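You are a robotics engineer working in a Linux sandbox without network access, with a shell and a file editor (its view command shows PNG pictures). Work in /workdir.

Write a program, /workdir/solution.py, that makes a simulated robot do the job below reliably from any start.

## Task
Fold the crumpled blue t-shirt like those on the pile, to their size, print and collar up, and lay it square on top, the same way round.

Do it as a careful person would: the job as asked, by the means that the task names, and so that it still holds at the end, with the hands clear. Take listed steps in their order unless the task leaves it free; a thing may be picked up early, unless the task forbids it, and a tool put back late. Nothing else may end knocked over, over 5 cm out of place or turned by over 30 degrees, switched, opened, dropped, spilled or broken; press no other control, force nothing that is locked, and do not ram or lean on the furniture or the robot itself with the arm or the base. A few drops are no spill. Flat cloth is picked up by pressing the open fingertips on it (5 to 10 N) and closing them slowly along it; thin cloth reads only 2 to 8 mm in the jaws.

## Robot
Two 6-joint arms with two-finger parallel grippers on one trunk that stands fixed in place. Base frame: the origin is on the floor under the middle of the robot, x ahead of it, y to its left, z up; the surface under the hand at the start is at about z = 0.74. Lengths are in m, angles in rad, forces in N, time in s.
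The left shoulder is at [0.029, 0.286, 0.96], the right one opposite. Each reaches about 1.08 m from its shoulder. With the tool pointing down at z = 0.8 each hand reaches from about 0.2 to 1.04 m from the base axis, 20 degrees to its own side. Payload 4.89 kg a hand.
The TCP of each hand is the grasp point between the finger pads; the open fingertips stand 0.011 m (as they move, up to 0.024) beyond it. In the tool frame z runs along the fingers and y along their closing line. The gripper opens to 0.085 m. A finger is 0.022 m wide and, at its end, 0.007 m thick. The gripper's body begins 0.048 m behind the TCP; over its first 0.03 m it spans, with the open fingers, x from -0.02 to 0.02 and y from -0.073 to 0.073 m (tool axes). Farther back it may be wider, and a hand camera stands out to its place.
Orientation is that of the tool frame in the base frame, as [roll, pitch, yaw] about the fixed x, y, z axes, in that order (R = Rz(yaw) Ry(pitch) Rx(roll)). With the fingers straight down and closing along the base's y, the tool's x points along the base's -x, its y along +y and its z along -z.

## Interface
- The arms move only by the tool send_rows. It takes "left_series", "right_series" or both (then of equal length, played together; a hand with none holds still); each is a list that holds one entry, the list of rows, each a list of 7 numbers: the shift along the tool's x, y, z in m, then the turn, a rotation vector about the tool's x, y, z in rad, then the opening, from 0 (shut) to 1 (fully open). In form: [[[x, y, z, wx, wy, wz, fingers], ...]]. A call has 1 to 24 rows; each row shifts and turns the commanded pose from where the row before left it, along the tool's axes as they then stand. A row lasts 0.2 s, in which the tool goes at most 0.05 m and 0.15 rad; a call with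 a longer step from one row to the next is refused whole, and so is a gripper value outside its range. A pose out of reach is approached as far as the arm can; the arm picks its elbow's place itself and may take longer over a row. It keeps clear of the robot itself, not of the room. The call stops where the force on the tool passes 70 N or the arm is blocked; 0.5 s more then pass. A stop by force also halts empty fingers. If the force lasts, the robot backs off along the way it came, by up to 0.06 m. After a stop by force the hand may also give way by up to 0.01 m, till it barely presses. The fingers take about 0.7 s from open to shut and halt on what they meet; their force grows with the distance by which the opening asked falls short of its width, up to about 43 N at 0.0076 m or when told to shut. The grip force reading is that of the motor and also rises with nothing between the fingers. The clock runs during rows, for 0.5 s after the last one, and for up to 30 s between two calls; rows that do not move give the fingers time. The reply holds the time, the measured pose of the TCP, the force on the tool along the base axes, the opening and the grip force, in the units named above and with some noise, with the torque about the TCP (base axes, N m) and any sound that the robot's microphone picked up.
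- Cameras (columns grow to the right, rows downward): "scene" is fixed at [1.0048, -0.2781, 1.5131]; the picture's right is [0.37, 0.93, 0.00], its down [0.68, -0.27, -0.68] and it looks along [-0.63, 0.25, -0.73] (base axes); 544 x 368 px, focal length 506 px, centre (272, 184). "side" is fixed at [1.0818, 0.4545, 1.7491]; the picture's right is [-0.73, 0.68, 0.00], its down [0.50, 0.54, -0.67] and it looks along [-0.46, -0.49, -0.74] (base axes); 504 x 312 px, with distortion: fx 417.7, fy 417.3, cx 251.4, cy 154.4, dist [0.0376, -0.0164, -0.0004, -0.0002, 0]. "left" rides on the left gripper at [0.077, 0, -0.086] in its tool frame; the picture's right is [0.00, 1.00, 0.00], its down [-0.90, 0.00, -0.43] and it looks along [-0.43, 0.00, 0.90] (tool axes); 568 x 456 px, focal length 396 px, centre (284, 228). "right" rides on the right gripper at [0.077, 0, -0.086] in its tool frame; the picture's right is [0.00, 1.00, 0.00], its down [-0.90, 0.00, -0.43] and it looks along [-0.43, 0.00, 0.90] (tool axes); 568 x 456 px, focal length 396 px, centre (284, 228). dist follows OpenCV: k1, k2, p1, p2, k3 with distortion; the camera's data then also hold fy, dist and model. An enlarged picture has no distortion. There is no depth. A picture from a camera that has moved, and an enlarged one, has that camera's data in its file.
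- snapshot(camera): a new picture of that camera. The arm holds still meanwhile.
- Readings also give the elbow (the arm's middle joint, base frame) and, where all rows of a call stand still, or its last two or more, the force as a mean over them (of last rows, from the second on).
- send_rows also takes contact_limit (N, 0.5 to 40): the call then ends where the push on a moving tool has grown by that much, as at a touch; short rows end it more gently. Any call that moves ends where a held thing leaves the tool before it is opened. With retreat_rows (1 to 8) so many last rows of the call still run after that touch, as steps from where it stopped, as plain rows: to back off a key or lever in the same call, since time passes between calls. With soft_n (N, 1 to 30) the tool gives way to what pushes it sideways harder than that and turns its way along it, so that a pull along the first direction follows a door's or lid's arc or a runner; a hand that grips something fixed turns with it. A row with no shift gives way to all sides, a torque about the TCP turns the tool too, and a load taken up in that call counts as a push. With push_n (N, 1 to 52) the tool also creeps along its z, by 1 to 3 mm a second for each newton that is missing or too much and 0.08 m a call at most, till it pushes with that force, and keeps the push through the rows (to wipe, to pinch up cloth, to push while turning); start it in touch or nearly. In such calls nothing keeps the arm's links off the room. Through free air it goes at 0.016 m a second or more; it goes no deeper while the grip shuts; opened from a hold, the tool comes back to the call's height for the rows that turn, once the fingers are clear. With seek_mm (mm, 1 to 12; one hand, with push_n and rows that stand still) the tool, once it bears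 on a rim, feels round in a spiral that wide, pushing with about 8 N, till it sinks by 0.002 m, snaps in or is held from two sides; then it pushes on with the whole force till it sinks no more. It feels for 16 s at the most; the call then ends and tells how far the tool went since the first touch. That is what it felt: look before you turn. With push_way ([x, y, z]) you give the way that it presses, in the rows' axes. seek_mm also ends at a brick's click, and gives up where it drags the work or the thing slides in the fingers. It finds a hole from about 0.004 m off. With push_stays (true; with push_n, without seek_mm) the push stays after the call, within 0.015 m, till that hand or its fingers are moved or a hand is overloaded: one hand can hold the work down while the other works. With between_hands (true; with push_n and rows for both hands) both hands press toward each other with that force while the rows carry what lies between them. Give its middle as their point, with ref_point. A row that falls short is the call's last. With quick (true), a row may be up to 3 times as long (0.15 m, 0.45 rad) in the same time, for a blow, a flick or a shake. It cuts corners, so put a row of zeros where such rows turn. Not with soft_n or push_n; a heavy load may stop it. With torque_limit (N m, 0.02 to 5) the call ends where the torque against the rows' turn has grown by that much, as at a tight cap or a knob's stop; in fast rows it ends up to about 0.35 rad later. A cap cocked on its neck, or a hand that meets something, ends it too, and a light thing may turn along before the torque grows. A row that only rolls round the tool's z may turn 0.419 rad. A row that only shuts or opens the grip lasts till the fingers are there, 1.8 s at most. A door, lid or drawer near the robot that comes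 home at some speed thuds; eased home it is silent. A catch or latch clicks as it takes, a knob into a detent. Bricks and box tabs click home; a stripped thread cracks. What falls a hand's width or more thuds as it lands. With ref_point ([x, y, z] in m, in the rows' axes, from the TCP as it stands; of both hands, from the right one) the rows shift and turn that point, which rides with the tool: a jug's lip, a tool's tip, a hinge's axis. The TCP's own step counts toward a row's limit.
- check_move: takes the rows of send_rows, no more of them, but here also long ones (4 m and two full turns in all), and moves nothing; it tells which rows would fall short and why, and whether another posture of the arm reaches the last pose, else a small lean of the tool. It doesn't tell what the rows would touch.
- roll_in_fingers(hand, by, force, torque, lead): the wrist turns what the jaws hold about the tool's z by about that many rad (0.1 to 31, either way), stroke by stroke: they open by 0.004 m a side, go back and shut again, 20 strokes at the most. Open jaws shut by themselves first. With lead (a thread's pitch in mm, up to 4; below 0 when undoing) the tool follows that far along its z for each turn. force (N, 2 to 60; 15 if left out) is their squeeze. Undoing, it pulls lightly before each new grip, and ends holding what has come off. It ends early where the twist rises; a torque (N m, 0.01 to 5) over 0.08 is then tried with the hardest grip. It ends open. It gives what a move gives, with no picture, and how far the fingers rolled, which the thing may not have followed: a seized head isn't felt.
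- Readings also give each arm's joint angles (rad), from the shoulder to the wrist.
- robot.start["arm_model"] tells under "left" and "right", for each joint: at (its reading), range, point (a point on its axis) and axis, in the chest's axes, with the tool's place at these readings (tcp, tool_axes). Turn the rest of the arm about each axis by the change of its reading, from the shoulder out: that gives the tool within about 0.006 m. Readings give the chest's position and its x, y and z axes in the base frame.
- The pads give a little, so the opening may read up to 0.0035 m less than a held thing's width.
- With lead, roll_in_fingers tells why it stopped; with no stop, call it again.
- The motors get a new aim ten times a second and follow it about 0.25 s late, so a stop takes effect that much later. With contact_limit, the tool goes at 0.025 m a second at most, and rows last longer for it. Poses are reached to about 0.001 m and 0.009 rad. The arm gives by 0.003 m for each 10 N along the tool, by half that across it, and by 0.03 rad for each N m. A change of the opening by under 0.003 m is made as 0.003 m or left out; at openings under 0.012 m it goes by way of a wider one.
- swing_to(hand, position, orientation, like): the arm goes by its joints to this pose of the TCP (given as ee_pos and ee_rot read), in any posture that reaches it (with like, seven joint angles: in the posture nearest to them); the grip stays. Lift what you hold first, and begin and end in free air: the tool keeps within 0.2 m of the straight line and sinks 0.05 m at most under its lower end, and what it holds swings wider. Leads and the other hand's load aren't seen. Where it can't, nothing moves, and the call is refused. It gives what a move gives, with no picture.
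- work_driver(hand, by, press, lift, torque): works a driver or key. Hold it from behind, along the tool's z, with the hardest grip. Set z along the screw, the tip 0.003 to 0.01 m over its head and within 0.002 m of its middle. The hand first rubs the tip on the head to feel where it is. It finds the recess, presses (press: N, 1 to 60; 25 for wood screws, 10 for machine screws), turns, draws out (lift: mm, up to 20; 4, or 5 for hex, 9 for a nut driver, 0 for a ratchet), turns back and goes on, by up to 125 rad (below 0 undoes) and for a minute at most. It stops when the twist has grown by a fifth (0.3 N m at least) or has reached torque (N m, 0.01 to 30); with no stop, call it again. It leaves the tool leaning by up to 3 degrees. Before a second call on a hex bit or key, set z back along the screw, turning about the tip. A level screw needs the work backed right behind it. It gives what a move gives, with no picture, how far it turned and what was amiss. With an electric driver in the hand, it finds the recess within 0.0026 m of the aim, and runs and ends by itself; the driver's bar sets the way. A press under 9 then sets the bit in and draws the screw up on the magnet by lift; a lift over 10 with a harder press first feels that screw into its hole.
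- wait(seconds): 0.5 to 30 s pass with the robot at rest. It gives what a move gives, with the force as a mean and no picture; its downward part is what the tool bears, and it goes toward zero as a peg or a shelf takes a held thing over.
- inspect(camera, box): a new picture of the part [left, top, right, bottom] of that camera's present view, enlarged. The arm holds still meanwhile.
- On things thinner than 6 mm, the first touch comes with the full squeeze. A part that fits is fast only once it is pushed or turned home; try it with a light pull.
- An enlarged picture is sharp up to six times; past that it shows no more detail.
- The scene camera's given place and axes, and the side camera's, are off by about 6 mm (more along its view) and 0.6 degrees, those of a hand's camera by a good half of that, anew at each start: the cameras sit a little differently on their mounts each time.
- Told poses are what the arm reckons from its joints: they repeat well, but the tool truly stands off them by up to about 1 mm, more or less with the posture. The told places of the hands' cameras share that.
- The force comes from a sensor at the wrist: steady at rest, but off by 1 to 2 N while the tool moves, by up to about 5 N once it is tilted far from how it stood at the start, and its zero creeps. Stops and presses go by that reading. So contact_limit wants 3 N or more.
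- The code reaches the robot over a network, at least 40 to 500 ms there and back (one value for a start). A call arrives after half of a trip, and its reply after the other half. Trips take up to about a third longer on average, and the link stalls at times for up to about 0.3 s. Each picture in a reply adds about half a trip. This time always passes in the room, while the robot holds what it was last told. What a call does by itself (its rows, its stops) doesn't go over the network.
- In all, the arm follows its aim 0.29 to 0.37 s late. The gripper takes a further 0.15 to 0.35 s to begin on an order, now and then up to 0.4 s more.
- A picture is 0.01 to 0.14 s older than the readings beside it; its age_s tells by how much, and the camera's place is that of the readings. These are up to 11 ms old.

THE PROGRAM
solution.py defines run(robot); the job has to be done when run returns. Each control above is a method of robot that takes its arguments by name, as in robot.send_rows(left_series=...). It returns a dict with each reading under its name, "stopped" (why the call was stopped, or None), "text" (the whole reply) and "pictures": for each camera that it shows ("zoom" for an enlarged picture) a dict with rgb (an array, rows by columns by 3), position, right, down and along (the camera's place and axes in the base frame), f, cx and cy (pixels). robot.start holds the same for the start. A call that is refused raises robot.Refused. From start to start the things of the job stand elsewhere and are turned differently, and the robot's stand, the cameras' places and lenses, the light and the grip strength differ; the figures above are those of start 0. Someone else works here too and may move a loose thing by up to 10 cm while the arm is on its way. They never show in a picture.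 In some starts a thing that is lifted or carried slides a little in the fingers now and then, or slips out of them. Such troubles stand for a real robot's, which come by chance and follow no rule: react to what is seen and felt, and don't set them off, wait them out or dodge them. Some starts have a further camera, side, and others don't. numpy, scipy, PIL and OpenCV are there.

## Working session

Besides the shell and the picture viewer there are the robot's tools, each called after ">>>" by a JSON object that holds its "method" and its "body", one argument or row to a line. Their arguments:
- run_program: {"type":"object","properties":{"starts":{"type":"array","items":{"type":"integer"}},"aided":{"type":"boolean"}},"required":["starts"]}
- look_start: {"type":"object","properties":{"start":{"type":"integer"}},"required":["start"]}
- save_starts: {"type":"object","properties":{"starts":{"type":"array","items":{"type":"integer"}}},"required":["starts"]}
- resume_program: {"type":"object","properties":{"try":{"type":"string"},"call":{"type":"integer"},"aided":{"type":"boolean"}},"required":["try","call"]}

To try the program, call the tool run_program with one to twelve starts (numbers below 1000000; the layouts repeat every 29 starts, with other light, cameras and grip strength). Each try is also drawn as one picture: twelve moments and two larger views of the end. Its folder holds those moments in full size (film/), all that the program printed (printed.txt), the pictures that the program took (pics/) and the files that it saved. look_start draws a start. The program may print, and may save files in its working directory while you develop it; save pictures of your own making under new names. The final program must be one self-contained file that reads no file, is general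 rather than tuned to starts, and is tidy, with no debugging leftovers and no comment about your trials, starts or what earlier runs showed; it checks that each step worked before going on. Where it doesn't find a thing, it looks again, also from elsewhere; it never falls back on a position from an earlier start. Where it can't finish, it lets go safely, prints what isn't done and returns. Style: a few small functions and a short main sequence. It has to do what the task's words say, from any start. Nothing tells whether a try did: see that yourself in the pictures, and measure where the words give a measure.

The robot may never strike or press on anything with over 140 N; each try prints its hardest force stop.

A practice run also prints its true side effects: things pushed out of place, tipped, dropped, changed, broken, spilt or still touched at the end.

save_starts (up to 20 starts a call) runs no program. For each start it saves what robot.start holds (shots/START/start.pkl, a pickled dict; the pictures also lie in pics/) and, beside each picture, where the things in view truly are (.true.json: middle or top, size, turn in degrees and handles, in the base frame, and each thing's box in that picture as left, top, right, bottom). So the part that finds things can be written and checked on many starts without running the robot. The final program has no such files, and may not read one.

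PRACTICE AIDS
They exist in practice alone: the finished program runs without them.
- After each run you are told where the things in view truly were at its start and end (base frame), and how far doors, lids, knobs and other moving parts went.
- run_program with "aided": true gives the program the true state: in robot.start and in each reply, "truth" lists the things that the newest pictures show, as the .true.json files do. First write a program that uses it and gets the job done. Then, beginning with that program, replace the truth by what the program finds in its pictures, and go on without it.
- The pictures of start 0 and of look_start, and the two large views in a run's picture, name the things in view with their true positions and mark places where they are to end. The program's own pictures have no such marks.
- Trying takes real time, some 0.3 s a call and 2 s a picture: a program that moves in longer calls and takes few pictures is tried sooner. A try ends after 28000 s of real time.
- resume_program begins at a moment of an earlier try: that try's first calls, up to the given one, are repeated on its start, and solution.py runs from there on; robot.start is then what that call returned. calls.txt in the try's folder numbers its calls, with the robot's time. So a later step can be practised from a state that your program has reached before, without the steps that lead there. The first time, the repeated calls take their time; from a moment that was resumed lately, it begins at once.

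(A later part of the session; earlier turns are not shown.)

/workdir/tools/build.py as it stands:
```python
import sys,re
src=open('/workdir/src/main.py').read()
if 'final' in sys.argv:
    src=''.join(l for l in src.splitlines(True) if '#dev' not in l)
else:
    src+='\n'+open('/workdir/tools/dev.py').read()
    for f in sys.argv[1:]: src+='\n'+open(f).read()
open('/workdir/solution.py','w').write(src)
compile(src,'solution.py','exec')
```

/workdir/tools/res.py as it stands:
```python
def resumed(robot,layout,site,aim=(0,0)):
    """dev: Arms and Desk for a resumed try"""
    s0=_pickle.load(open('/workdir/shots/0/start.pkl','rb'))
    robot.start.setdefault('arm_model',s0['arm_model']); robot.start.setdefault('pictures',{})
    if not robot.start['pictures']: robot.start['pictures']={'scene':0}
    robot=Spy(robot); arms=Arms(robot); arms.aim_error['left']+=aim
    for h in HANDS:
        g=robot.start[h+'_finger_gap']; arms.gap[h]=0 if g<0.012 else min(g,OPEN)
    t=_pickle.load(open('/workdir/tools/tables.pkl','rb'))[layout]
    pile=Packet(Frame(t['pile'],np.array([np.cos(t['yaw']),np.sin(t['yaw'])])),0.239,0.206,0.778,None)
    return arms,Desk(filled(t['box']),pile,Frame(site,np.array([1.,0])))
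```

```bash
cd /workdir; sed -n 1,520p src/main.py
```

```text
"""Fold the crumpled t-shirt like those on the pile and lay it on top of them."""
from collections import namedtuple
from contextlib import suppress
from dataclasses import dataclass, replace

import cv2
import numpy as np
from scipy.spatial.transform import Rotation

HANDS = ("left", "right")
OTHER = {"left": "right", "right": "left"}
SIDE = {"left": 1, "right": -1}
TABLE = 0.74
OPEN = 0.085    # the fingers' widest gap
BITE = 0.028    # so much of a cloth's edge goes between the fingers
TIP = 0.024     # from the TCP to the shut fingertips
REACH = 1.04    # from a shoulder, for a hand that carries the folded shirt
ATTEMPTS = 12
FOLDED_AREA, OPEN_AREA = 0.07, 0.125    # a folded shirt covers less, a spread one more
CELL = 0.002    # of the maps seen from above
GRID = np.stack(np.meshgrid(np.arange(0.1, 1.4, CELL), np.arange(-1.1, 1.1, CELL), indexing="ij"), -1)

# Half the outline of a flat t-shirt about its middle: toward the hem, toward the side.
HALF_SHIRT = np.array([(-0.24, 0.06), (-0.195, 0.15), (-0.13, 0.26), (-0.045, 0.215),
                       (-0.05, 0.172), (0.09, 0.172), (0.23, 0.172)])
SHIRT = np.vstack([HALF_SHIRT, HALF_SHIRT[::-1] * (1, -1)])
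# Points on the room that the shirt takes up while it is laid flat, and while it still lies doubled.
FLAT_ROOM = np.vstack([SHIRT, SHIRT / 2, SHIRT * (1, 0), SHIRT * (-0.9, 0.9), (-0.26, 0.08), (-0.26, -0.08)])
DOUBLED_ROOM = np.array([(along, side * across) for side in (1, -1)
                         for along, across in ((-0.2, 0.28), (-0.14, 0.3), (-0.04, 0.26), (0.06, 0.24))])

Aim = namedtuple("Aim", "xy z yaw gap tilt", defaults=(None, None, 0))
Pick = namedtuple("Pick", "xy out")    # a spot to pinch, and the way from it to the cloth's edge
View = namedtuple("View", "cloth logo table")
Packet = namedtuple("Packet", "frame length width top logo")


class Setback(Exception):
    """A step did not work."""


class Missed(Setback):
    """The fingers shut on nothing."""


class Short(Setback):
    """A hand did not get to its aim."""


class Stopped(Setback):
    """The robot ended a move early."""


def require(condition, trouble, kind=Setback):
    if not condition:
        raise kind(trouble)


def norm(vector):
    return np.linalg.norm(vector, axis=-1)


class Frame:
    """An origin on the table with an axis u, and v to the left of it."""

    def __init__(self, origin, axis):
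        self.origin, self.u = np.asarray(origin, float), axis / norm(axis)
        self.v = np.array([-self.u[1], self.u[0]])
        self.yaw = np.arctan2(self.u[1], self.u[0])

    def at(self, along, across):
        return self.origin + np.multiply.outer(along, self.u) + np.multiply.outer(across, self.v)

    def local(self, points):
        return (points - self.origin) @ self.u, (points - self.origin) @ self.v


@dataclass
class Desk:
    top: np.ndarray            # the map of the table
    pile: Packet
    site: Frame = None         # where the shirt is to lie flat
    berth: np.ndarray = None   # where the pile is to stand meanwhile
    home: np.ndarray = None    # where the pile was first slid from


# ---------------------------------------------------------------- moving

class Arms:
    """Moves the fingertips of both hands; a tool points down and leans only to reach."""

    def __init__(self, robot):
        self.robot, self.state = robot, robot.start
        chest = np.array(robot.start["chest position"])
        self.shoulder = {h: chest + robot.start["arm_model"][h]["point"][0] for h in HANDS}
        self.gap = {h: OPEN for h in HANDS}
        self.aim_error = {h: np.zeros(2) for h in HANDS}    # of the hand's camera: ahead, to the left
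        self.bounds = -0.4, 0.4    # of y for an idle hand; walls may stand close beyond the table's ends

    def reach(self, hand, xy):
        return norm(xy - self.shoulder[hand][:2])

    def pose(self, hand):
        return np.array(self.state[hand + "_ee_pos"]), Rotation.from_euler("xyz", self.state[hand + "_ee_rot"])

    def place(self, hand):
        """Where the fingertips are."""
        position, turn = self.pose(hand)
        fingers = turn.apply([0, 0, 1])
        tip = position + TIP * fingers - [0, 0, 0.011 * norm(fingers[:2])]
        _, _, z, w = (turn * Rotation.from_rotvec([0, np.pi, 0])).as_quat()
        return Aim(tip[:2], tip[2], 2 * np.arctan(z / w), self.gap[hand])

    def holds(self, hand):
        return self.gap[hand] == 0 and self.state[hand + "_finger_gap"] > 0.001

    def tool_pose(self, hand, xy, z, yaw, tilt):
        """The pose that puts the fingertips there, with the least lean that the arm needs for it."""
        out = (xy - self.shoulder[hand][:2]) / self.reach(hand, xy)
        lean = np.linspace(0, 1.1, 221)
        wrist_out = np.sqrt(max(self.reach(hand, xy) ** 2 - 0.127 ** 2, 0)) - 0.267 * np.sin(lean) - 0.1 * np.cos(lean)
        wrist_z = z + 0.267 * np.cos(lean) - 0.1 * np.sin(lean)
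        wrist = np.hypot(wrist_out, wrist_z - self.shoulder[hand][2])
        lean = lean[np.argmin(np.maximum(wrist, 0.8) + (wrist_z < TABLE + 0.135))]
        lean -= 2 * max(0.31 - self.reach(hand, xy), 0)
        turn = Rotation.from_rotvec([lean * out[1], -lean * out[0], 0]) * Rotation.from_euler("xyz", [tilt, np.pi, yaw])
        return np.array([*xy, z + 0.011 * np.sin(abs(lean))]) - turn.apply([0, 0, TIP]), turn

    def path(self, hands, stops, speed):
        """Poses and gaps of the hands, about a row apart, on straight lines through the stops."""
        here = {h: np.hstack(self.place(h)) for h in hands}
        path = [{h: (*self.pose(h), self.gap[h]) for h in hands}]
        for stop in stops:
            there = dict(here)
            for h, (xy, z, yaw, gap, tilt) in stop.items():
                out = xy - self.shoulder[h][:2]
                there[h] = np.array([*xy, z, np.arctan2(out[1], out[0]) if yaw is None else yaw,
                                     here[h][4] if gap is None else gap, tilt])
            count = max(max(norm(there[h][:3] - here[h][:3]) / (0.2 * speed), abs(there[h][3] - here[h][3]) / 0.13)
                        for h in hands)
            for share in np.linspace(0, 1, int(count) + 2)[1:]:
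                between = {h: here[h] + share * (there[h] - here[h]) for h in hands}
                path.append({h: (*self.tool_pose(h, p[:2], p[2], p[3], p[5]), p[4]) for h, p in between.items()})
            here = there
        return path

    def move(self, *stops, speed=0.22, rest=0):
        """Goes through the stops (hand: Aim), then stands still for so many rows."""
        hands = [h for h in HANDS if any(h in stop for stop in stops)]
        path = self.path(hands, stops, speed)
        rows = [row for a, b in zip(path, path[1:] + path[-1:] * rest) for row in rows_between(a, b)]
        rows += rows[-1:] * (rest - 1)
        for first in range(0, len(rows), 24):
            part = rows[first:first + 24]
            self.send({h: [row[h][0] for row in part] for h in hands})
            for h in hands:
                require(norm(self.pose(h)[0] - part[-1][h][1]) < 0.025, f"the {h} hand fell short", Short)

    def grip(self, hands, gap, rest=0, **options):
        self.send({h: [[0] * 6 + [self.gap[h] / OPEN]] * rest + [[0] * 6 + [gap / OPEN]] for h in hands}, **options)

    def send(self, rows, **options):
        try:
            self.state = self.robot.send_rows(**{h + "_series": [r] for h, r in rows.items()}, **options)
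        except self.robot.Refused as refusal:
            raise Setback(str(refusal))
        self.gap.update({h: r[-1][6] * OPEN for h, r in rows.items()})
        require(not self.state["stopped"], self.state["stopped"], Stopped)

    def parked(self, hand, y=0.0):
        """The aim for an idle hand, out of the way of one that works at that y."""
        y = SIDE[hand] * np.clip(SIDE[hand] * y + 0.58, 0.35, 0.85)
        return Aim(np.array([0.45, np.clip(y, *self.bounds)]), 1.05)

    def travel(self, first, *stops):
        """As move, but an idle hand makes way, and low hands first go straight up."""
        first = {**{OTHER[h]: self.parked(OTHER[h], aim.xy[1]) for h, aim in first.items() if self.gap[OTHER[h]]}, **first}
        low = {h: self.place(h) for h in first if self.place(h).z < TABLE + 0.09}
        rise = [{h: p._replace(z=p.z + 0.06) for h, p in low.items()}] if low else []
        self.move(*rise, first, *stops)


def rows_between(start, end):
    """Rows (hand: the row and the position it leads to) that keep within a row's limits."""
    shift = {h: end[h][0] - start[h][0] for h in start}
    turn = {h: (start[h][1].inv() * end[h][1]).as_rotvec() for h in start}
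    count = 1 + int(max(max(norm(shift[h]) / 0.0495, norm(turn[h]) / 0.148) for h in start))
    for i in range(count):
        row = {}
        for h, (position, rotation, _) in start.items():
            axes = rotation * Rotation.from_rotvec(turn[h] * i / count)
            numbers = [*axes.inv().apply(shift[h] / count), *turn[h] / count, np.clip(end[h][2] / OPEN, 0, 1)]
            row[h] = [float(n) for n in numbers], position + shift[h] * (i + 1) / count
        yield row


# ---------------------------------------------------------------- seeing

def see(picture, height=TABLE + 0.004):
    """Maps of what the picture shows, taken to lie at that height. Colours count against the table's."""
    rgb = cv2.GaussianBlur(picture["rgb"].astype(np.float32), (0, 0), 0.8) + 4
    warmth = np.log(rgb[..., 0] / rgb[..., 2])
    warmth -= np.percentile(warmth[(rgb.max(2) > 40) & (warmth < 0.75)], 85)
    light = rgb[..., 2] / np.median(rgb[..., 2][abs(warmth) < 0.05])
    ray = np.dstack([GRID, np.full(GRID.shape[:2], height)]) - picture["position"]
    depth = np.maximum(ray @ picture["along"], 1e-3)
    column = (picture["cx"] + picture["f"] * (ray @ picture["right"]) / depth).astype(np.float32)
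    row = (picture["cy"] + picture["f"] * (ray @ picture["down"]) / depth).astype(np.float32)
    warmth, light = (cv2.remap(image, column, row, cv2.INTER_LINEAR) for image in (warmth, light))
    DEV['ortho'] = cv2.remap(picture["rgb"], column, row, cv2.INTER_LINEAR)  #dev
    blue = morph((warmth < -0.55) & (light > 0.2), cv2.MORPH_OPEN, 0.002)
    white = (warmth < -0.2) & (light > 0.85) & morph(blue, cv2.MORPH_DILATE, 0.016)
    logo = morph((warmth > 0.4) & (light > 0.1), cv2.MORPH_CLOSE, 0.012)
    table = morph((abs(warmth) < 0.11) & (light > 0.4), cv2.MORPH_OPEN, 0.02)
    return View(morph(blue | white | logo, cv2.MORPH_CLOSE, 0.004), logo, table)


def morph(mask, operation, radius):
    size = 2 * round(radius / CELL) + 1
    return cv2.morphologyEx(mask.astype(np.uint8), operation, cv2.getStructuringElement(cv2.MORPH_ELLIPSE, (size, size))) > 0


def outlines(mask):
    """The outlines of a map's patches, largest first."""
    found, _ = cv2.findContours(mask.astype(np.uint8), cv2.RETR_EXTERNAL, cv2.CHAIN_APPROX_NONE)
    return sorted((GRID[c[:, 0, 1], c[:, 0, 0]] for c in found), key=area, reverse=True)


def area(outline):
    return cv2.contourArea(outline.astype(np.float32))


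def cells(points):
    return np.round((points - GRID[0, 0]) / CELL).astype(np.int32)


def lookup(grid, points):
    index = cells(points).clip(0, np.array(grid.shape) - 1)
    return grid[index[..., 0], index[..., 1]]


def filled(outline):
    return cv2.fillPoly(np.zeros(GRID.shape[:2], np.uint8), [cells(outline)[:, ::-1]], 1) > 0


def box(points, toward):
    """The least rectangle round the points: its frame, with u as near that direction as may be, length and width."""
    middle, _, angle = cv2.minAreaRect(points.astype(np.float32))
    angles = np.radians(angle + 90 * np.arange(4))
    axes = np.column_stack([np.cos(angles), np.sin(angles)])
    frame = Frame(middle, axes[np.argmax(axes @ toward)])
    return frame, *np.ptp(frame.local(points), axis=1)


def covered(pile, margin):
    along, across = pile.frame.local(GRID)
    return (abs(along) < pile.length / 2 + margin) & (abs(across) < pile.width / 2 + margin)


def find_packets(view, top):
    """Folded shirts in view. The logo lies nearer the fold than the collar, so u points to the collar."""
    patches = outlines(morph(filled_all(view.cloth), cv2.MORPH_OPEN, 0.04))
    for logo in outlines(view.logo):
        middle, radius = cv2.minEnclosingCircle(logo.astype(np.float32))
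        if radius < 0.03 or area(logo) < 0.65 * np.pi * radius ** 2:
            continue
        middle = GRID[filled(logo)].mean(0)
        for patch in patches:
            frame, length, width = box(patch, GRID[filled(patch)].mean(0) - middle)
            if lookup(filled(patch), middle) and max(length, width) < 0.33 and area(patch) > 0.75 * length * width:
                along, across = frame.local(GRID[view.cloth & morph(filled(patch), cv2.MORPH_DILATE, 0.02)])
                along = along[abs(across) < width / 3]
                yield Packet(Frame(frame.at((along.min() + along.max()) / 2, 0), frame.u), np.ptp(along), width, top, middle)


def filled_all(mask):
    return np.any([filled(outline) for outline in outlines(mask)[:4]] + [mask], axis=0)


def picture_of(arms, hand, xy, z=1.27, yaw=0.0):
    """A picture of that spot from above, or from as near as the arm gets."""
    aim = Aim(xy, z, yaw, OPEN)
    for _ in range(12):
        position, turn = arms.tool_pose(hand, aim.xy, z, yaw, 0)
        eye, look = position + turn.apply([0.077, 0, -0.086]), turn.apply([-0.36, 0, 1])
        aim = aim._replace(xy=aim.xy + 0.25 * (xy - eye[:2] - look[:2] * (TABLE - eye[2]) / look[2]))
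    with suppress(Short):
        arms.travel({hand: aim})
    picture = arms.robot.snapshot(camera=hand)["pictures"][hand]
    error = Rotation.from_rotvec([0, 0, yaw]).apply([*arms.aim_error[hand], 0])
    return {**picture, "position": picture["position"] - error}


def nearer(arms, xy):
    return min(HANDS, key=lambda hand: arms.reach(hand, xy))


def measure_pile(arms, pile):
    """Two pictures from above give the pile's height, then its outline at that height."""
    hand = nearer(arms, pile.frame.origin)
    pictures, logos = [], []
    for across in (0.06, -0.06):
        pictures.append(picture_of(arms, hand, pile.frame.at(0, across), 1.12, pile.frame.yaw))
        found = packet_near(pictures[-1], pile)
        logos.append(found.logo)
    slopes = [(p["position"][:2] - logo) / (p["position"][2] - pile.top) for p, logo in zip(pictures, logos)]
    parallax = slopes[0] - slopes[1]
    pile = pile._replace(top=pile.top + (logos[1] - logos[0]) @ parallax / (parallax @ parallax))
    a, b = (packet_near(picture, pile) for picture in pictures)
    pile = Packet(Frame((a.frame.origin + b.frame.origin) / 2, a.frame.u + b.frame.u),
                  (a.length + b.length) / 2, (a.width + b.width) / 2, pile.top, (a.logo + b.logo) / 2)
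    note('pile', pile.frame.origin, np.degrees(pile.frame.yaw), pile.length, pile.width, pile.top, pile.frame.local(pile.logo))  #dev
    show('pile', pile.frame.origin, [corners_of(*pile[:3])], half=0.2)  #dev
    return pile


def packet_near(picture, pile):
    found = [p for p in find_packets(see(picture, pile.top), pile.top) if norm(p.frame.origin - pile.frame.origin) < 0.16]
    require(found, "the pile is not where it was")
    return found[0]


def survey(arms, known):
    """Finds the table, the pile and the loose shirt's outline; a shirt that is nowhere else lies on the known pile."""
    table = cloth = np.zeros(GRID.shape[:2], bool)
    packets = [known.pile] if known else []
    for x, y in ((0.42, 0.3), (0.3, 0.25), (0.55, 0.2), (0.45, 0.38)):
        arms.travel({h: Aim(np.array([x, SIDE[h] * y]), 1.34, 0.0, OPEN) for h in HANDS})
        for hand in HANDS:
            picture = arms.robot.snapshot(camera=hand)["pictures"][hand]
            view = see(picture)
            for patch in outlines(view.table)[:1]:
                table = table | filled(patch)
            cloth = cloth | view.cloth
            packets += find_packets(see(picture, TABLE + 0.04), TABLE + 0.04)
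        if packets and table.any():
            top = filled(cv2.convexHull(GRID[table].astype(np.float32))[:, 0])
            arms.bounds = GRID[top][:, 1].min(), GRID[top][:, 1].max()
            pile = known.pile if known else max(packets, key=lambda p: min(p.length, p.width))
            loose = outlines(cloth & top & ~covered(pile, 0.05))
            if loose and area(loose[0]) > 0.015:
                with suppress(Setback):
                    pile = measure_pile(arms, pile)
                return Desk(top, pile, *plan_site(arms, top, pile), known and known.home), loose[0]
    require(known, "the shirt and the pile were not both found")
    return known, None


def room(free, spots, shape):
    """How clear of the bounds of the free map a shape's points stay at each of those spots."""
    clearance = cv2.distanceTransform(np.pad(free, 1).astype(np.uint8), cv2.DIST_L2, 5)[1:-1, 1:-1] * CELL
    return lookup(clearance, spots[:, None] + shape).min(1)


def pile_spots(pile, free, step):
    """Spots within the free map that the pile may be slid to, its own among them, and how far it slides to each."""
    along, across = step * np.mgrid[-round(0.4 / step):0.4 / step, -round(0.4 / step):0.4 / step].reshape(2, -1)
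    spots, ways = pile.frame.at(along, across), abs(along) + abs(across)
    edge = pile.frame.at(*np.mgrid[-1:2, -1:2].reshape(2, -1) * [[pile.length / 2], [pile.width / 2]]) - pile.frame.origin
    fits = (room(free, spots, edge) >= 0.005) | (ways == 0)
    return spots[fits], ways[fits]


def plan_site(arms, top, pile):
    """A site for the flat shirt that needs little stretch of the arms, and a berth for the pile clear of it.

    The pile is to leave its place only where the shirt would else lie at the limit of reach."""
    spots = GRID[230:400:5, 350:-350:5].reshape(-1, 2)
    strain = np.max([arms.reach(h, spots + (0.22, SIDE[h] * 0.06)) for h in HANDS], 0)
    cramp = np.maximum(0.37 - np.min([arms.reach(h, spots + (-0.245, SIDE[h] * 0.075)) for h in HANDS], 0), 0)
    cost = strain + 3 * np.maximum(strain - 0.92, 0) + 9 * np.maximum(strain - 1.02, 0) + 9 * cramp
    on_table = room(top, spots, FLAT_ROOM)
    spots, cost, on_table = (values[(on_table >= 0.02) & (strain < 1.1)] for values in (spots, cost, on_table))
    plans = []
    for berth, way in zip(*pile_spots(pile, morph(top, cv2.MORPH_ERODE, 0.015), 0.04)):
        along, across = Frame(berth, pile.frame.u).local(spots[:, None] + FLAT_ROOM)
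        off_pile = np.hypot(np.maximum(abs(along) - pile.length / 2, 0), np.maximum(abs(across) - pile.width / 2, 0))
        clear = np.minimum(on_table, off_pile.min(1) - 0.023)
        total = cost - 2 * np.minimum(clear, 0.06) + (way > 0) * (0.4 + 0.5 * way)
        if np.any(clear >= 0.02) and (way == 0 or arms.reach(nearer(arms, berth), berth) < 0.88):
            best = np.argmin(total + 99 * (clear < 0.02))
            plans.append((total[best], spots[best], berth))
    require(plans, "there is no room to spread the shirt")
    _, site, berth = min(plans, key=lambda plan: plan[0])
    note('site', site, max(arms.reach(h, site + (0.22, SIDE[h] * 0.06)) for h in HANDS), 'berth', pile.frame.local(berth), berth)  #dev
    return Frame(site, np.array([1, 0])), berth


def plan_aside(desk):
    """The place nearest the site with room for the doubled shirt, which is wider, and for the hands that lay it."""
    spots = desk.site.at(*np.mgrid[0:0.1:11j, -0.1:0.1:21j].reshape(2, -1))
    plans = []
    for yaw in (0, 0.78, -0.78):
        axes = Frame((0, 0), np.array([np.cos(yaw), np.sin(yaw)]))
        clear = np.minimum(room(desk.top & ~covered(desk.pile, 0.02), spots, axes.at(*DOUBLED_ROOM.T)),
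                           room(desk.top, spots, axes.at(0.23, np.array([0.3, -0.3]))))
        cost = norm(spots - desk.site.origin) - 6 * np.minimum(clear, 0.025) + 0.03 * abs(yaw)
        plans.append((cost.min(), Frame(spots[np.argmin(cost)], axes.u)))
    return min(plans, key=lambda plan: plan[0])[1]


def find_shirt(arms, desk, xy=None, turn=0):
    """The outline of the shirt near that spot, and whether its print shows."""
    xy = desk.site.origin if xy is None else xy
    for _ in range(3):
        view = see(picture_of(arms, nearer(arms, xy), xy, yaw=desk.site.yaw + turn))
        patches = outlines(view.cloth & desk.top & ~covered(desk.pile, 0.012))
        require(patches and area(patches[0]) > 0.01, "the shirt is not in view")
        middle = (patches[0].min(0) + patches[0].max(0)) / 2
        if norm(middle - xy) < 0.15:
            break
        xy = middle
    return patches[0], (view.logo & filled(patches[0])).sum() * CELL ** 2 > 0.0042


def calibrate(arms, desk):
    """The flat shirt seems to shift as the camera turns; that tells how far off the camera's aim is."""
    hand = nearer(arms, desk.site.origin)
    turn = -SIDE[hand]
    turned, straight = (complex(*GRID[filled(find_shirt(arms, desk, turn=t)[0])].mean(0)) for t in (turn, 0))
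    error = (turned - straight) / (np.exp(1j * turn) - 1) / np.exp(1j * desk.site.yaw)
    note('aim', error.real, error.imag)  #dev
    if abs(error) < 0.02:
        arms.aim_error[hand] += (error.real, error.imag)


def corner(outline, direction, bite=0.025, favour=0):
    """The pick that far inside the outline's farthest point in that direction."""
    tip = outline[np.argmax(outline @ direction + favour)]
    out = tip - GRID[filled(outline) & (norm(GRID - tip) < 0.05)].mean(0)
    return Pick(tip - bite * out / norm(out), out / norm(out))


def rim(outline, xy, out, bite=BITE):
    """The pick that far inside the place where a line from that spot leaves the outline."""
    along, across = Frame(xy, out).local(outline)
    require(np.any(abs(across) < 0.006), "the shirt's edge is not where it should be")
    return Pick(xy + (along[abs(across) < 0.006].max() - bite) * out, out)


def hem_corner(outline, frame, hand):
    """The pick at the hem's corner on that hand's side, with the shirt's side edge between the fingers."""
    tip = Frame(*corner(outline, frame.u + 0.8 * SIDE[hand] * frame.v, 0))
    end, out = (tip.u - SIDE[hand] * tip.v) / np.sqrt(2), (tip.u + SIDE[hand] * tip.v) / np.sqrt(2)
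    return rim(outline, tip.origin - 0.018 * end, out)


def sleeve_end(outline, frame, hand):
    return rim(outline, frame.at(-0.12, 0), SIDE[hand] * frame.v)


# ---------------------------------------------------------------- handling cloth

def shutting_along(way, near):
    """The yaw, nearest the given one, at which the fingers shut along that way."""
    return near + (np.arctan2(way[1], way[0]) - near) % np.pi - np.pi / 2


def straddle(arms, desk, hand, pick, gap):
    """The aim with one fingertip over the pick, and the other that far out from it, over free table."""
    xy, out = pick
    arm = Frame(xy, xy - arms.shoulder[hand][:2])
    if arms.reach(hand, xy) > 0.9:
        out = arm.v * np.sign(arm.v @ out)
    free = morph(desk.top, cv2.MORPH_ERODE, 0.01) & ~covered(desk.pile, 0.018)
    for turn in (0, 0.5, -0.5, 1, -1):
        way = Frame((0, 0), out).at(np.cos(turn), np.sin(turn))
        if lookup(free, np.array([xy, xy + gap * way])).all():
            if turn: note('turned', turn)  #dev
            return Aim(xy + gap / 2 * way, TABLE + 0.06, shutting_along(way, arm.yaw - 0.3 * SIDE[hand]), gap)
    raise Setback("the shirt lies too near the pile or the table's edge")


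def pinch(arms, desk, picks, gap=0.042, tilt=0.0):
    """Presses one fingertip on the cloth (hand: Pick), and sweeps the edge in to it with the other.

    On many layers, a tilt keeps the sweeping fingertip down on the table."""
    aims, rows = {}, {}
    for h, pick in picks.items():
        aim = straddle(arms, desk, h, pick, gap)
        inward = np.sign((aim.xy - pick.xy) @ [np.sin(aim.yaw), -np.cos(aim.yaw)])
        aims[h] = aim._replace(tilt=-inward * tilt)
        rows[h] = [[0, float(step * inward * gap / 6), step * tilt * gap / 4, 0, 0, 0, share * gap / OPEN]
                   for step, share in [(0, 1)] * (5 if tilt else 3) + [(1, 0.67), (1, 0.33), (1, 0), (0, 0)]]
    arms.travel(aims, {h: aim._replace(z=TABLE + 0.008 + 0.025 * tilt) for h, aim in aims.items()})
    try:
        arms.send(rows, push_n=7)
    except Stopped:
        arms.grip(picks, 0)
    snap(arms, picks)  #dev
    note('gaps', [arms.state[h + '_finger_gap'] * 1000 for h in picks])  #dev
    if not all(arms.holds(h) for h in picks):
        arms.grip(picks, gap)
        raise Missed("the fingers missed the cloth")


def catch(arms, desk, hand, pick):
    """Shuts the fingers just clear of the table, on an edge that stands up; tells whether they hold it."""
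    aim = straddle(arms, desk, hand, Pick(pick.xy - 0.018 * pick.out, pick.out), 0.068)
    arms.travel({hand: aim}, {hand: aim._replace(z=TABLE + 0.004)})
    snap(arms, [hand])  #dev
    arms.send({hand: [[0] * 6 + [share * aim.gap / OPEN] for share in (0.8, 0.6, 0.4, 0.2, 0, 0, 0)]})
    snap(arms, [hand])  #dev
    note('catch', arms.state[hand + '_finger_gap'] * 1000)  #dev
    if not arms.holds(hand):
        arms.grip([hand], 0.042)
    return arms.holds(hand)


def retried(step):
    """After a miss, the step begins again with a fresh look."""
    def again(*args):
        for _ in range(2):
            try:
                return step(*args)
            except Missed as miss:
                print(miss)
                note('MISS')  #dev
        return step(*args)
    return again
```

```bash
cd /workdir; sed -n 520,1030p src/main.py
```

```text
    return again


def release(arms, ways):
    """Lets go, and tips the pinched ends over in those directions as the fingers rise."""
    arms.grip(ways, 0.028)
    places = {h: arms.place(h) for h in ways}
    arms.move({h: Aim(xy + 0.04 * ways[h], z + 0.006, yaw) for h, (xy, z, yaw, *_) in places.items()}, speed=0.1)


def abreast(frame, along, span, z, square=False):
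    """Aims side by side; square turns the fingers to shut along the frame."""
    return {h: Aim(frame.at(along, SIDE[h] * span / 2), z, frame.yaw - SIDE[h] * np.pi / 2 if square else None)
            for h in HANDS}


def stretch(arms, site, along, z, span, step):
    """Lifts the cloth and parts the hands till it is taut between them; gives that span."""
    arms.travel(abreast(site, along, span, z))
    slack = np.inf
    while True:
        arms.move(abreast(site, along, span, z), rest=2)
        pull = np.subtract(arms.state["right_mean force"], arms.state["left_mean force"])[:2] @ site.v
        slack = min(slack, pull)
        note('stretch', span, pull)  #dev
        if pull > slack + 2.5:
            return span
        span += step
        require(span < 0.65, "the shirt does not come taut")


def lay(arms, site, start, end, span, hang):
    """Brushes the hanging cloth down on the table between those places along the site, and lets go."""
    way = np.sign(end - start)
    arms.move(abreast(site, start, span, TABLE + hang + 0.03),
              abreast(site, start + 0.05 * way, span, TABLE + hang - 0.05),
              abreast(site, end - 0.08 * way, span, TABLE + 0.06),
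              abreast(site, end, span - 0.008, TABLE + 0.012))
    release(arms, {h: SIDE[h] * site.v for h in HANDS})


def fold_over(arms, ends, height, way, tug=0):
    """Carries the pinched spots over to their ends (hand: spot) in arcs, and lets go.

    A flap rolls over only if it is lifted taut. The arcs end beyond by the tug, which draws it straight."""
    stops = []
    for share in np.linspace(0, 1, 9)[1:]:
        stops.append({})
        for h, end in ends.items():
            xy, _, yaw, *_ = arms.place(h)
            turn = shutting_along(way, yaw) - yaw
            stops[-1][h] = Aim(xy + (end + tug - xy) * (1 - np.cos(np.pi * share)) / 2,
                               TABLE + height * share + max(0.42 * norm(end - xy), 0.062) * np.sin(np.pi * share),
                               yaw + share * turn * (abs(turn) < 0.9))
    arms.move(*stops, {h: stops[-1][h]._replace(xy=end) for h, end in ends.items()}, speed=0.16)
    release(arms, {h: way for h in ends})


def slide(arms, desk, xy):
    """Pushes the pile along its own axes to that spot, with both fingertips of a free hand low at its side."""
    pile, middle = desk.pile, desk.pile.frame.origin
    hand = min((h for h in HANDS if arms.gap[h]), key=lambda h: arms.reach(h, middle))
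    desk.home = middle if desk.home is None else desk.home
    for axis, size in ((pile.frame.u, pile.length), (pile.frame.v, pile.width)):
        distance = (xy - middle) @ axis
        if abs(distance) > 0.005:
            way = np.sign(distance) * axis
            yaw = pile.frame.yaw + np.pi / 2 * (way @ pile.frame.v)
            start, end = middle - (size / 2 + 0.05) * way, middle + (abs(distance) - size / 2) * way
            arms.travel({hand: Aim(start, TABLE + 0.16, yaw, OPEN)}, {hand: Aim(start, TABLE - 0.004, yaw)})
            arms.move({hand: Aim(end, TABLE - 0.004, yaw)}, {hand: Aim(end - 0.03 * way, TABLE + 0.01, yaw)},
                      {hand: Aim(end - 0.03 * way, TABLE + 0.16, yaw)}, speed=0.1)
            middle = middle + distance * axis
            desk.pile = pile._replace(frame=Frame(middle, pile.frame.u))


# ---------------------------------------------------------------- spreading

@retried
def pick_tip(arms, desk, xy):
    """Pinches an outstanding tip on the left, and gives the hand.

    A shirt spread face up comes down turned over if a hand takes it on the other hand's side."""
    outline, face_up = find_shirt(arms, desk, xy)
    middle = GRID[filled(outline)].mean(0)
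    hands, side = HANDS, 1
    if face_up and area(outline) > OPEN_AREA:
        hands, side = [nearer(arms, middle)], -SIDE[nearer(arms, middle)]
    free = morph(desk.top, cv2.MORPH_ERODE, 0.016) & ~covered(desk.pile, 0.05)
    handy = lookup(free, outline) & (np.min([arms.reach(h, outline) for h in hands], 0) < 1.02)
    outward = outline - middle
    tip = corner(outline, outward[np.argmax(norm(outward) + 0.4 * side * outward @ desk.site.v + handy)], favour=handy)
    show('heap', outline.mean(0), [outline], [tip.xy])  #dev
    hand = min(hands, key=lambda h: max(arms.reach(h, tip.xy), 0.95))
    pinch(arms, desk, {hand: tip})
    return hand


def make_room(arms, desk, hand):
    """Slides the pile to its berth, while that hand holds the shirt up out of the way."""
    if norm(desk.berth - desk.pile.frame.origin) > 0.03:
        arms.move({hand: arms.place(hand)._replace(z=TABLE + 0.25)}, {hand: Aim(arms.place(hand).xy, TABLE + 0.62)})
        slide(arms, desk, desk.berth)
        arms.travel({OTHER[hand]: arms.parked(OTHER[hand])})


def trail(arms, site, hand):
    """Lets the shirt hang from the hand, then draws it out so that its lowest corner lies on the table."""
    foot = site.at(-0.08, -SIDE[hand] * 0.1)
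    arms.move({hand: arms.place(hand)._replace(z=max(arms.place(hand).z, TABLE + 0.25))})
    arms.travel({hand: Aim(foot, TABLE + 0.6)})
    arms.move({hand: Aim(foot + 0.03 * SIDE[hand] * site.v, TABLE + 0.53)},
              {hand: Aim(site.at(-0.03, SIDE[hand] * 0.25), TABLE + 0.3)})
    return foot


@retried
def pick_tail(arms, desk, hand, foot):
    """Pinches the end of the trail with that hand; gives its distance from the other hand."""
    held = arms.place(OTHER[hand])
    view = see(picture_of(arms, hand, foot + 0.05 * SIDE[hand] * desk.site.v, 1.12))
    patches = outlines(view.cloth & desk.top & ~covered(desk.pile, 0.012) & (norm(GRID - foot) < 0.35))
    require(patches, "the shirt's lowest corner is not in view")
    tip = corner(patches[0], foot - held.xy, 0.022)
    require(norm(tip.xy - held.xy) > 0.2, "the shirt does not hang loose")
    show('tail', foot, [patches[0]], [tip.xy])  #dev
    pinch(arms, desk, {hand: tip})
    return np.hypot(norm(tip.xy - held.xy), held.z - TABLE)


def lay_by_ends(arms, desk, hand, swaps):
    """A shirt hung by a cuff or a hem corner has the corner opposite, or the other cuff, lowest.

    A swap gives up the first grip, which may be neither, for the lowest corner."""
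    for turn in range(3):
        foot = trail(arms, desk.site, hand)
        span = pick_tail(arms, desk, OTHER[hand], foot)
        if turn >= swaps:
            span = stretch(arms, desk.site, 0.08, TABLE + 0.39, span - 0.02, 0.024)
            if span > 0.46:
                return lay(arms, desk.site, 0.2, -0.19, span - 0.02, 0.35)
        arms.travel(abreast(desk.site, 0.0, 0.3, TABLE + 0.3))
        arms.grip([hand], 0.04)
        arms.move({hand: Aim(desk.site.at(-0.11, SIDE[hand] * 0.3), TABLE + 0.3)})
        hand = OTHER[hand]
    raise Setback("no two opposite corners were found")


def far_hem(outline, site):
    """Picks at the corners of the hem, if that lies straight along the far side."""
    ends = [outline[np.argmax(outline @ (site.u + 0.8 * SIDE[h] * site.v))] for h in HANDS]
    if 0.27 < norm(ends[0] - ends[1]) < 0.37:
        hem = Frame(np.mean(ends, 0), np.array([[0, 1], [-1, 0]]) @ (ends[0] - ends[1]))
        along, across = hem.local(outline)
        body = lookup(filled(outline), hem.at(*np.mgrid[-0.15:-0.025:0.01, -0.12:0.12:0.01]))
        note('hem?', along.max(), body.mean(), np.degrees(hem.yaw - site.yaw), np.ptp(across[along > -0.12]))  #dev
        if along.max() < 0.025 and body.mean() > 0.95 and np.ptp(across[along > -0.12]) < 0.39:
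            return {h: hem_corner(outline, hem, h) for h in HANDS}


def triangle_picks(outline, site):
    """Picks for a shirt that lies folded slantwise with its peak ahead.

    The shorter side from the peak to the base is the hem if it is straight; else the cuffs are picked."""
    outward = {h: SIDE[h] * site.v - 0.5 * site.u for h in HANDS}
    hand = min(HANDS, key=lambda h: norm(corner(outline, outward[h]).xy - corner(outline, site.u).xy))
    end, peak = (corner(outline, way, 0).xy for way in (outward[hand], site.u))
    require(norm(peak - end) > 0.2, "the shirt is still bunched up")
    along, across = Frame(end, peak - end).local(outline)
    bulges = [(SIDE[hand] * across[abs(along - a) < 0.004]).max() for a in np.arange(0.06, norm(peak - end) - 0.02, 0.01)]
    note('slant', norm(peak - end), min(bulges), max(bulges))  #dev
    if 0.3 < norm(peak - end) < 0.36 and np.abs(bulges).max() < 0.02:
        return {hand: corner(outline, outward[hand]), OTHER[hand]: corner(outline, site.u)}
    return max(({h: corner(outline, outward[h]), OTHER[h]: corner(outline, site.u - 0.9 * SIDE[h] * site.v)} for h in HANDS),
               key=lambda picks: apart(picks) + max(pick.xy @ site.u for pick in picks.values()))


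def apart(picks):
    return norm(picks["left"].xy - picks["right"].xy)


def lay_by_picks(arms, desk, aside, picks):
    """What proves as wide as the hem is laid away from the robot on the site; anything wider, toward it and aside.

    Gives the place that it was laid on."""
    site = desk.site
    pinch(arms, desk, picks)
    if apart(picks) < 0.37:
        span = stretch(arms, site, -0.15, TABLE + 0.5, apart(picks) - 0.025, 0.012)
    else:
        span = stretch(arms, aside, 0.1, TABLE + 0.4, apart(picks) - 0.05, 0.024)
    if span < 0.37:
        lay(arms, site, max(-0.33, 0.28 - site.origin[0]), 0.218, span - 0.006, 0.45)
        return site
    lay(arms, aside, 0.22, -0.19, span - 0.02, 0.36)
    return aside


def body_frame(outline, frame, start, end):
    """The middle of the shirt with u along its two straight sides, and its length and width."""
    lines = [edge_line(outline, frame, side, start, end) for side in (1, -1)]
    frame = Frame((lines[0].origin + lines[1].origin) / 2, lines[0].u + lines[1].u)
    along, across = frame.local(outline)
    hem = np.median(along[(abs(across) < 0.07) & (along > along.mean())])
    width = np.subtract(*(frame.local(line.at((start + end) / 2, 0))[1] for line in lines))
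    note('body', width, hem - along.min(), np.degrees(lines[0].yaw), np.degrees(lines[1].yaw))  #dev
    return Frame(frame.at((hem + along.min()) / 2, 0), frame.u), hem - along.min(), width


def neck(outline, frame):
    """The middle between the collar's two tips."""
    along, across = frame.local(outline)
    tips = [outline[np.argmin(along + (abs(across - side * 0.055) > 0.04))] for side in (1, -1)]
    note('neck', frame.local(np.mean(tips, 0))[1], norm(tips[0] - tips[1]), (tips[0] - tips[1]) @ frame.u)  #dev
    return np.mean(tips, 0)


def flat_frame(outline, site):
    """The middle of the flat shirt, with u from its neck to its hem."""
    along = site.local(outline)[0]
    body, length, _ = body_frame(outline, box(outline[along > along.max() - 0.24], site.u)[0], -0.1, 0.08)
    hem = Frame(body.at(length / 2, 0), body.at(length / 2, 0) - neck(outline, body))
    return Frame(hem.at(-0.23, 0), hem.u)


def edge_line(outline, frame, side, start, end):
    """The straight line through that side of the outline between two places along the frame."""
    along, across = frame.local(outline)
    edge = (along > start) & (along < end) & (side * across > 0)
    require(edge.sum() > 20, "the shirt has no straight side")
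    slope, offset = np.polyfit(along[edge], across[edge], 1)
    return Frame(frame.at(0, offset), frame.u + slope * frame.v)


def lies_flat(outline, site):
    """Whether the outline is a flat shirt's: it lacks none of the body, and has nothing beyond."""
    if np.ptp(site.local(outline)[0]) < 0.43:
        return False
    frame = flat_frame(outline, site)
    cloth, shirt = filled(outline), filled(frame.at(*SHIRT.T))
    body = morph(shirt, cv2.MORPH_ERODE, 0.012) & (abs(frame.local(GRID)[1]) < 0.155)
    lacking, beyond = body & ~cloth, cloth & ~morph(shirt, cv2.MORPH_DILATE, 0.03)
    note('misfit', lacking.sum() * CELL ** 2 * 1e4, beyond.sum() * CELL ** 2 * 1e4)  #dev
    show('flat', site.origin, [outline, frame.at(*SHIRT.T)])  #dev
    return max(lacking.sum(), beyond.sum()) * CELL ** 2 < 0.0001


def spread(arms, desk, xy, swaps):
    """Lays the shirt flat and face down, with its collar toward the robot."""
    hand = pick_tip(arms, desk, xy)
    make_room(arms, desk, hand)
    place = aside = plan_aside(desk)
    note('aside', aside.origin - desk.site.origin, aside.yaw)  #dev
    lay_by_ends(arms, replace(desk, site=aside), hand, swaps)
    for rounds_left in range(5, -1, -1):
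        outline, face_up = find_shirt(arms, replace(desk, site=place))
        hem = far_hem(outline, place)
        if hem and place is desk.site and lies_flat(outline, place):
            return require(not face_up, "the shirt lies face up")
        require(rounds_left > (0 if hem else 3), "the shirt does not lie flat")
        picks = hem or triangle_picks(outline, place)
        show('hem' if hem else 'triangle', place.origin, [outline], [p.xy for p in picks.values()])  #dev
        with suppress(Missed):
            place = lay_by_picks(arms, desk, aside, picks)


# ---------------------------------------------------------------- folding

@retried
def fold_sleeve(arms, desk, hand, crease, shift):
    """Lays the sleeve over the crease; shifted toward the collar, it draws the side edge taut."""
    outline, _ = find_shirt(arms, desk)
    pick = sleeve_end(outline, crease, hand)
    along, across = crease.local(pick.xy)
    end = crease.at(along - shift, SIDE[hand] * 0.008 - across)
    show('side', desk.site.origin, [outline, crease.at(np.array([-0.3, 0.3]), np.zeros(2))], [pick.xy, end])  #dev
    pinch(arms, desk, {hand: pick})
    fold_over(arms, {hand: end}, 0.022, -SIDE[hand] * crease.v)


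@retried
def fold_hem(arms, desk, hand, crease, flat, shift):
    """The hem's corner, which the sleeve may have drawn up or over, goes to the mirror of its flat place."""
    outline, _ = find_shirt(arms, desk)
    pick = hem_corner(outline, crease, hand)
    along, across = crease.local(hem_corner(flat, crease, hand).xy)
    end = crease.at(along - shift, SIDE[hand] * 0.003 - across)
    beyond = SIDE[hand] * crease.local(pick.xy)[1] + BITE
    note('hem out', beyond)  #dev
    show('side', desk.site.origin, [outline, crease.at(np.array([-0.3, 0.3]), np.zeros(2))], [pick.xy, end])  #dev
    if beyond < 0.01:
        return
    if beyond < 0.04 and catch(arms, desk, hand, pick):
        end += 0.018 * SIDE[hand] * crease.v
    else:
        pinch(arms, desk, {hand: pick})
    fold_over(arms, {hand: end}, 0.014, -SIDE[hand] * crease.v, 0.014 * crease.u)


def fold_sides(arms, desk):
    calibrate(arms, desk)
    outline, _ = find_shirt(arms, desk)
    frame = flat_frame(outline, desk.site)
    note('flat at', frame.at(0.23, 0.172), frame.at(0.23, -0.172))  #dev
    for hand, sleeve_shift, hem_shift in (("right", 0, 0.014), ("left", 0.015, 0.004)):
        crease = Frame(frame.at(0, SIDE[hand] * (desk.pile.width / 2 - 0.003)), frame.u)
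        fold_sleeve(arms, desk, hand, crease, sleeve_shift)
        fold_hem(arms, desk, hand, crease, outline, hem_shift)


@retried
def fold_in_half(arms, desk):
    """Lays the collar on the hem; gives the place of the packet."""
    outline, _ = find_shirt(arms, desk)
    strip, length, width = body_frame(outline, box(outline, desk.site.u)[0], -0.18, 0.08)
    collar = Frame(neck(outline, strip), strip.u)
    note('strip', length, width, np.ptp(strip.local(outline)[1]), area(outline) / length, np.degrees(strip.yaw))  #dev
    picks = {h: rim(outline, collar.at(0.06, SIDE[h] * 0.074), -strip.u, 0.032) for h in HANDS}
    along = np.mean([strip.local(pick.xy)[0] for pick in picks.values()])
    ends = {h: strip.at(0.004 - along, SIDE[h] * 0.075) for h in HANDS}
    show('strip', strip.origin, [corners_of(strip, length, desk.pile.width)], [p.xy for p in picks.values()] + list(ends.values()))  #dev
    require(length > 0.46 and abs(strip.local(collar.origin)[1]) < 0.014 and width > desk.pile.width - 0.023
            and np.ptp(strip.local(outline)[1]) < desk.pile.width + 0.02, "the sides are not folded straight")
    pinch(arms, desk, picks, 0.048, 0.1)
    fold_over(arms, ends, 0.026, strip.u)
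    return strip.at(length / 4, 0)


# ---------------------------------------------------------------- stacking

def find_packet(arms, desk, xy):
    """The outline and the measures of the folded shirt, seen by the camera that measures the pile."""
    view = see(picture_of(arms, nearer(arms, desk.pile.frame.origin), xy, 1.12), TABLE + 0.012)
    patches = outlines(view.cloth & desk.top & ~covered(desk.pile, 0.012))
    require(patches, "the folded shirt is not in view")
    frame, length, width = body_frame(patches[0], box(patches[0], desk.site.u)[0], -0.085, 0.07)
    along = frame.local(patches[0])[0]
    packet = Packet(Frame(frame.at((along.min() + along.max()) / 2, 0), frame.u), np.ptp(along), width, None, None)
    note('packet', packet.length, width, np.ptp(frame.local(patches[0])[1]), area(patches[0]) / packet.length / width)  #dev
    show('packet', frame.origin, [corners_of(*packet[:3])], half=0.2)  #dev
    require(neat(view, patches[0], desk.pile._replace(frame=packet.frame)), "the shirt is not folded neatly")
    return patches[0], packet


def neat(view, outline, pile):
    """Whether that outline is square and like the pile's, with the logo round, in the middle and toward the fold."""
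    logos = outlines(view.logo & filled(outline))
    if not logos:
        return False
    along, across = pile.frame.local(outline)
    edges = np.array([-along.min(), along.max(), -across.min(), across.max()]) - np.repeat([pile.length, pile.width], 2) / 2
    roundness = area(logos[0]) / np.pi / cv2.minEnclosingCircle(logos[0].astype(np.float32))[1] ** 2
    logo = pile.frame.local(GRID[filled(logos[0])].mean(0))
    fill = area(outline) / np.prod(box(outline, pile.frame.u)[1:])
    note('neat', edges, fill, roundness, area(logos[0]) * 1e4, logo)  #dev
    return (np.all(abs(edges) < [0.018, 0.024, 0.022, 0.022]) and fill > 0.84
            and roundness > 0.78 and area(logos[0]) > 0.0045 and logo[0] < -0.008 and abs(logo[1]) < 0.016)


def sticks_out(outline, frame):
    """Whether a tip stands far out from the bulk, on any side."""
    along, across = frame.local(GRID[filled(outline)])
    ways = np.array([along, -along, across, -across])
    note('tips', ways.max(1) - np.percentile(ways, 98, axis=1))  #dev
    return np.any(ways.max(1) - np.percentile(ways, 98, axis=1) > 0.018)


def plan_stand(arms, desk, packet):
    """The nearest place for the pile at which both hands reach its far end, and pass each other's arm at its near end."""
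    spots, cost = pile_spots(desk.pile, desk.top & ~covered(packet, 0.05), 0.01)
    axes = Frame((0, 0), desk.pile.frame.u)
    for hand in HANDS:
        far, near = (spots + axes.at(end, SIDE[hand] * 0.08) for end in (0.14, -0.1))
        cost += 10 * np.maximum(arms.reach(hand, far) - REACH, 0)
        leeway = 0.28 + 0.22 * max(SIDE[hand] * axes.yaw, 0)
        cost += 10 * np.maximum(leeway - (near - arms.shoulder[OTHER[hand]][:2]) @ (1, 0.8 * SIDE[hand]), 0)
    return spots[np.argmin(cost)]


@retried
def carry(arms, desk, xy):
    """Lifts the packet by the ends of its fold, and brushes it down on the pile."""
    outline, (packet, length, width, *_) = find_packet(arms, desk, xy)
    pile, top, span = desk.pile.frame, desk.pile.top, width - 0.044
    fold = np.mean([packet.local(rim(outline, packet.at(0, side * span / 2), -packet.u, 0.032).xy)[0] for side in (1, -1)])
    pinch(arms, desk, {h: Pick(packet.at(fold, SIDE[h] * span / 2), -packet.u) for h in HANDS}, 0.052, 0.22)
    arms.move(abreast(packet, -0.07, span, TABLE + 0.12, True),
              abreast(packet, 0.0, span, top + length + 0.02, True),
              abreast(pile, 0.14, span, top + length + 0.02, True), speed=0.16, rest=2)
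    cams(arms)  #dev
    arms.move(*(abreast(pile, along, span, top + height, True) for along, height in
                ((0.12, length - 0.03), (0.04, length - 0.08), (-0.06, 0.07), (fold - 0.003, 0.028))), speed=0.12)
    arms.grip(HANDS, 0.034)


def find_stack(arms, pile):
    """What shows of the pile with the shirt on it, and its outline."""
    picture = picture_of(arms, nearer(arms, pile.frame.origin), pile.frame.origin, 1.2, pile.frame.yaw)
    view = see(picture, pile.top + 0.02)
    patches = outlines(view.cloth & covered(pile, 0.2))
    require(patches, "the pile is not in view")
    show('final', pile.frame.origin, [corners_of(*pile[:3])], half=0.2)  #dev
    cams(arms)  #dev
    return view, patches[0]


def slide_back(arms, desk, xy):
    """Pushes the pile back to that spot, till it is seen to be there."""
    with suppress(Setback):
        for _ in range(4):
            if xy is None or norm(desk.pile.frame.origin - xy) < 0.022:
                return
            slide(arms, desk, xy)
            frame, *sizes = box(find_stack(arms, desk.pile)[1], desk.pile.frame.u)
            if max(sizes) < 0.3:
                desk.pile = desk.pile._replace(frame=frame)
            note('back', desk.pile.frame.local(xy), np.degrees(desk.pile.frame.yaw))  #dev
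    print("the pile is not quite back in its place")


def stack(arms, desk, xy):
    """Lays the packet on the pile. A pile beyond one hand's reach is slid nearer for that."""
    desk.pile = measure_pile(arms, desk.pile)
    berth, stand = desk.pile.frame.origin, plan_stand(arms, desk, find_packet(arms, desk, xy)[1])
    note('stand', desk.pile.frame.local(stand))  #dev
    try:
        if norm(stand - berth) > 0.015:
            slide(arms, desk, stand)
            desk.pile = measure_pile(arms, desk.pile)
            note('slid', desk.pile.frame.local(stand))  #dev
        carry(arms, desk, xy)
        view, outline = find_stack(arms, desk.pile)
        require(neat(view, outline, desk.pile), "the shirt does not lie square on the pile")
        require(not sticks_out(outline, desk.pile.frame), "a corner of the shirt sticks out")
    except Setback:
        let_go(arms, desk.site)
        slide_back(arms, desk, berth)
        raise


def loosen(arms, desk, xy, top):
    """Lifts the folded shirt at that spot by its upper layers, so that it falls open, and trails it out on the site."""
    hand = nearer(arms, xy)
    aim = Aim(xy, top + 0.12, None, 0.06)
    arms.travel({hand: aim}, {hand: aim._replace(z=top + 0.02)})
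    arms.send({hand: [[0] * 6 + [gap / OPEN] for gap in [0.06] * 8 + [0.04, 0.02, 0, 0]]}, push_n=6)
    note('loosen', arms.state[hand + '_finger_gap'] * 1000)  #dev
    require(arms.holds(hand), "the fingers missed the folded shirt")
    let_go(arms, desk.site)


def respread(arms, desk, shirt):
    """Spreads the shirt anew, from wherever a setback has left it."""
    if shirt is None:
        loosen(arms, desk, desk.pile.frame.origin, desk.pile.top)
    elif area(shirt) < FOLDED_AREA:
        loosen(arms, desk, shirt.mean(0), TABLE)
    else:
        return spread(arms, desk, shirt.mean(0), swaps=area(shirt) < OPEN_AREA)
    spread(arms, desk, desk.site.origin, swaps=1)


def let_go(arms, site):
    """Trails whatever the hands hold out on the site, by the hand with the most in it, with the tail on the left."""
    shut = sorted((h for h in HANDS if not arms.gap[h]), key=lambda h: -arms.state[h + "_finger_gap"])
    with suppress(Setback):
        for hand in shut[1:]:
            arms.grip([hand], 0.04)
        for hand in filter(arms.holds, shut[:1]):
            held = arms.place(hand)
            arms.move({hand: Aim(held.xy + (site.origin - held.xy) * 0.15, max(held.z, TABLE + 0.4), held.yaw)})
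            arms.travel({hand: Aim(site.at(-0.05, 0.1), TABLE + 0.55)}, {hand: Aim(site.at(-0.05, -0.15), TABLE + 0.06)})
    if shut:
        with suppress(Setback):
            arms.grip(shut, 0.04)


def clear_hands(arms):
    """Takes the hands up and to their sides, singly, in case one is in the other's way."""
    for hand in 2 * sorted(HANDS, key=lambda h: -SIDE[h] * arms.place(h).xy[1]):
        with suppress(Setback):
            here = arms.place(hand)
            arms.move({hand: here._replace(z=max(here.z, TABLE + 0.15))}, {hand: arms.parked(hand)})


def run(robot):
    robot = Spy(robot)  #dev
    arms, desk = Arms(robot), None
    for attempt in range(ATTEMPTS):
        try:
            desk, shirt = survey(arms, desk)
            if attempt:
                respread(arms, desk, shirt)
            else:
                spread(arms, desk, shirt.mean(0), swaps=0)
            fold_sides(arms, desk)
            stack(arms, desk, fold_in_half(arms, desk))
            break
        except (Setback, ValueError) as trouble:    # the latter: an outline too odd to be measured
            print(trouble)
            note('SETBACK', repr(trouble))  #dev
            let_go(arms, desk and desk.site)
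            clear_hands(arms)
    else:
        print("not done: the shirt does not lie neatly folded on the pile")
    if desk:
        slide_back(arms, desk, desk.home)
```

```bash
cd /workdir; sed -i 's/^START=.*/START=344;ACROSS=0.084;DEEP=0.032;GAP=0.048;TILT=0.1;ARC=0.42/' src/r5.py; python tools/build.py tools/res.py src/r5.py; tail -1 solution.py
```

```text
START=344;ACROSS=0.084;DEEP=0.032;GAP=0.048;TILT=0.1;ARC=0.42
```

>>> {"method": "resume_program", "body": {
  "try": "052_start344",
  "call": 79
}}

```text
start 344: the program ran to its end; ended at 215 s after 23 calls; force stops 0; side effects: none; picture: runs/054_start344/film.png
truly, at the start (base frame, m): blue t-shirt middle [0.381, -0.059, 0.766], its own corners (two of the hem, then the upper outer ends) [[0.323, -0.075, 0.746], [0.355, -0.032, 0.742], [0.387, -0.093, 0.741], [0.396, 0.087, 0.747]], the middle of its top edge [0.425, -0.025, 0.742], 20% lying open; folded blue t-shirt middle [0.43, -0.389, 0.771], turned -80.0 degrees; folded blue t-shirt middle [0.433, -0.39, 0.75], turned -83.0 degrees
truly, at the end (base frame, m): blue t-shirt middle [0.721, 0.056, 0.754], its own corners (two of the hem, then the upper outer ends) [[0.832, 0.081, 0.756], [0.829, 0.023, 0.754], [0.725, 0.062, 0.754], [0.702, 0.147, 0.759]], the middle of its top edge [0.838, 0.049, 0.756], 27% lying open
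```

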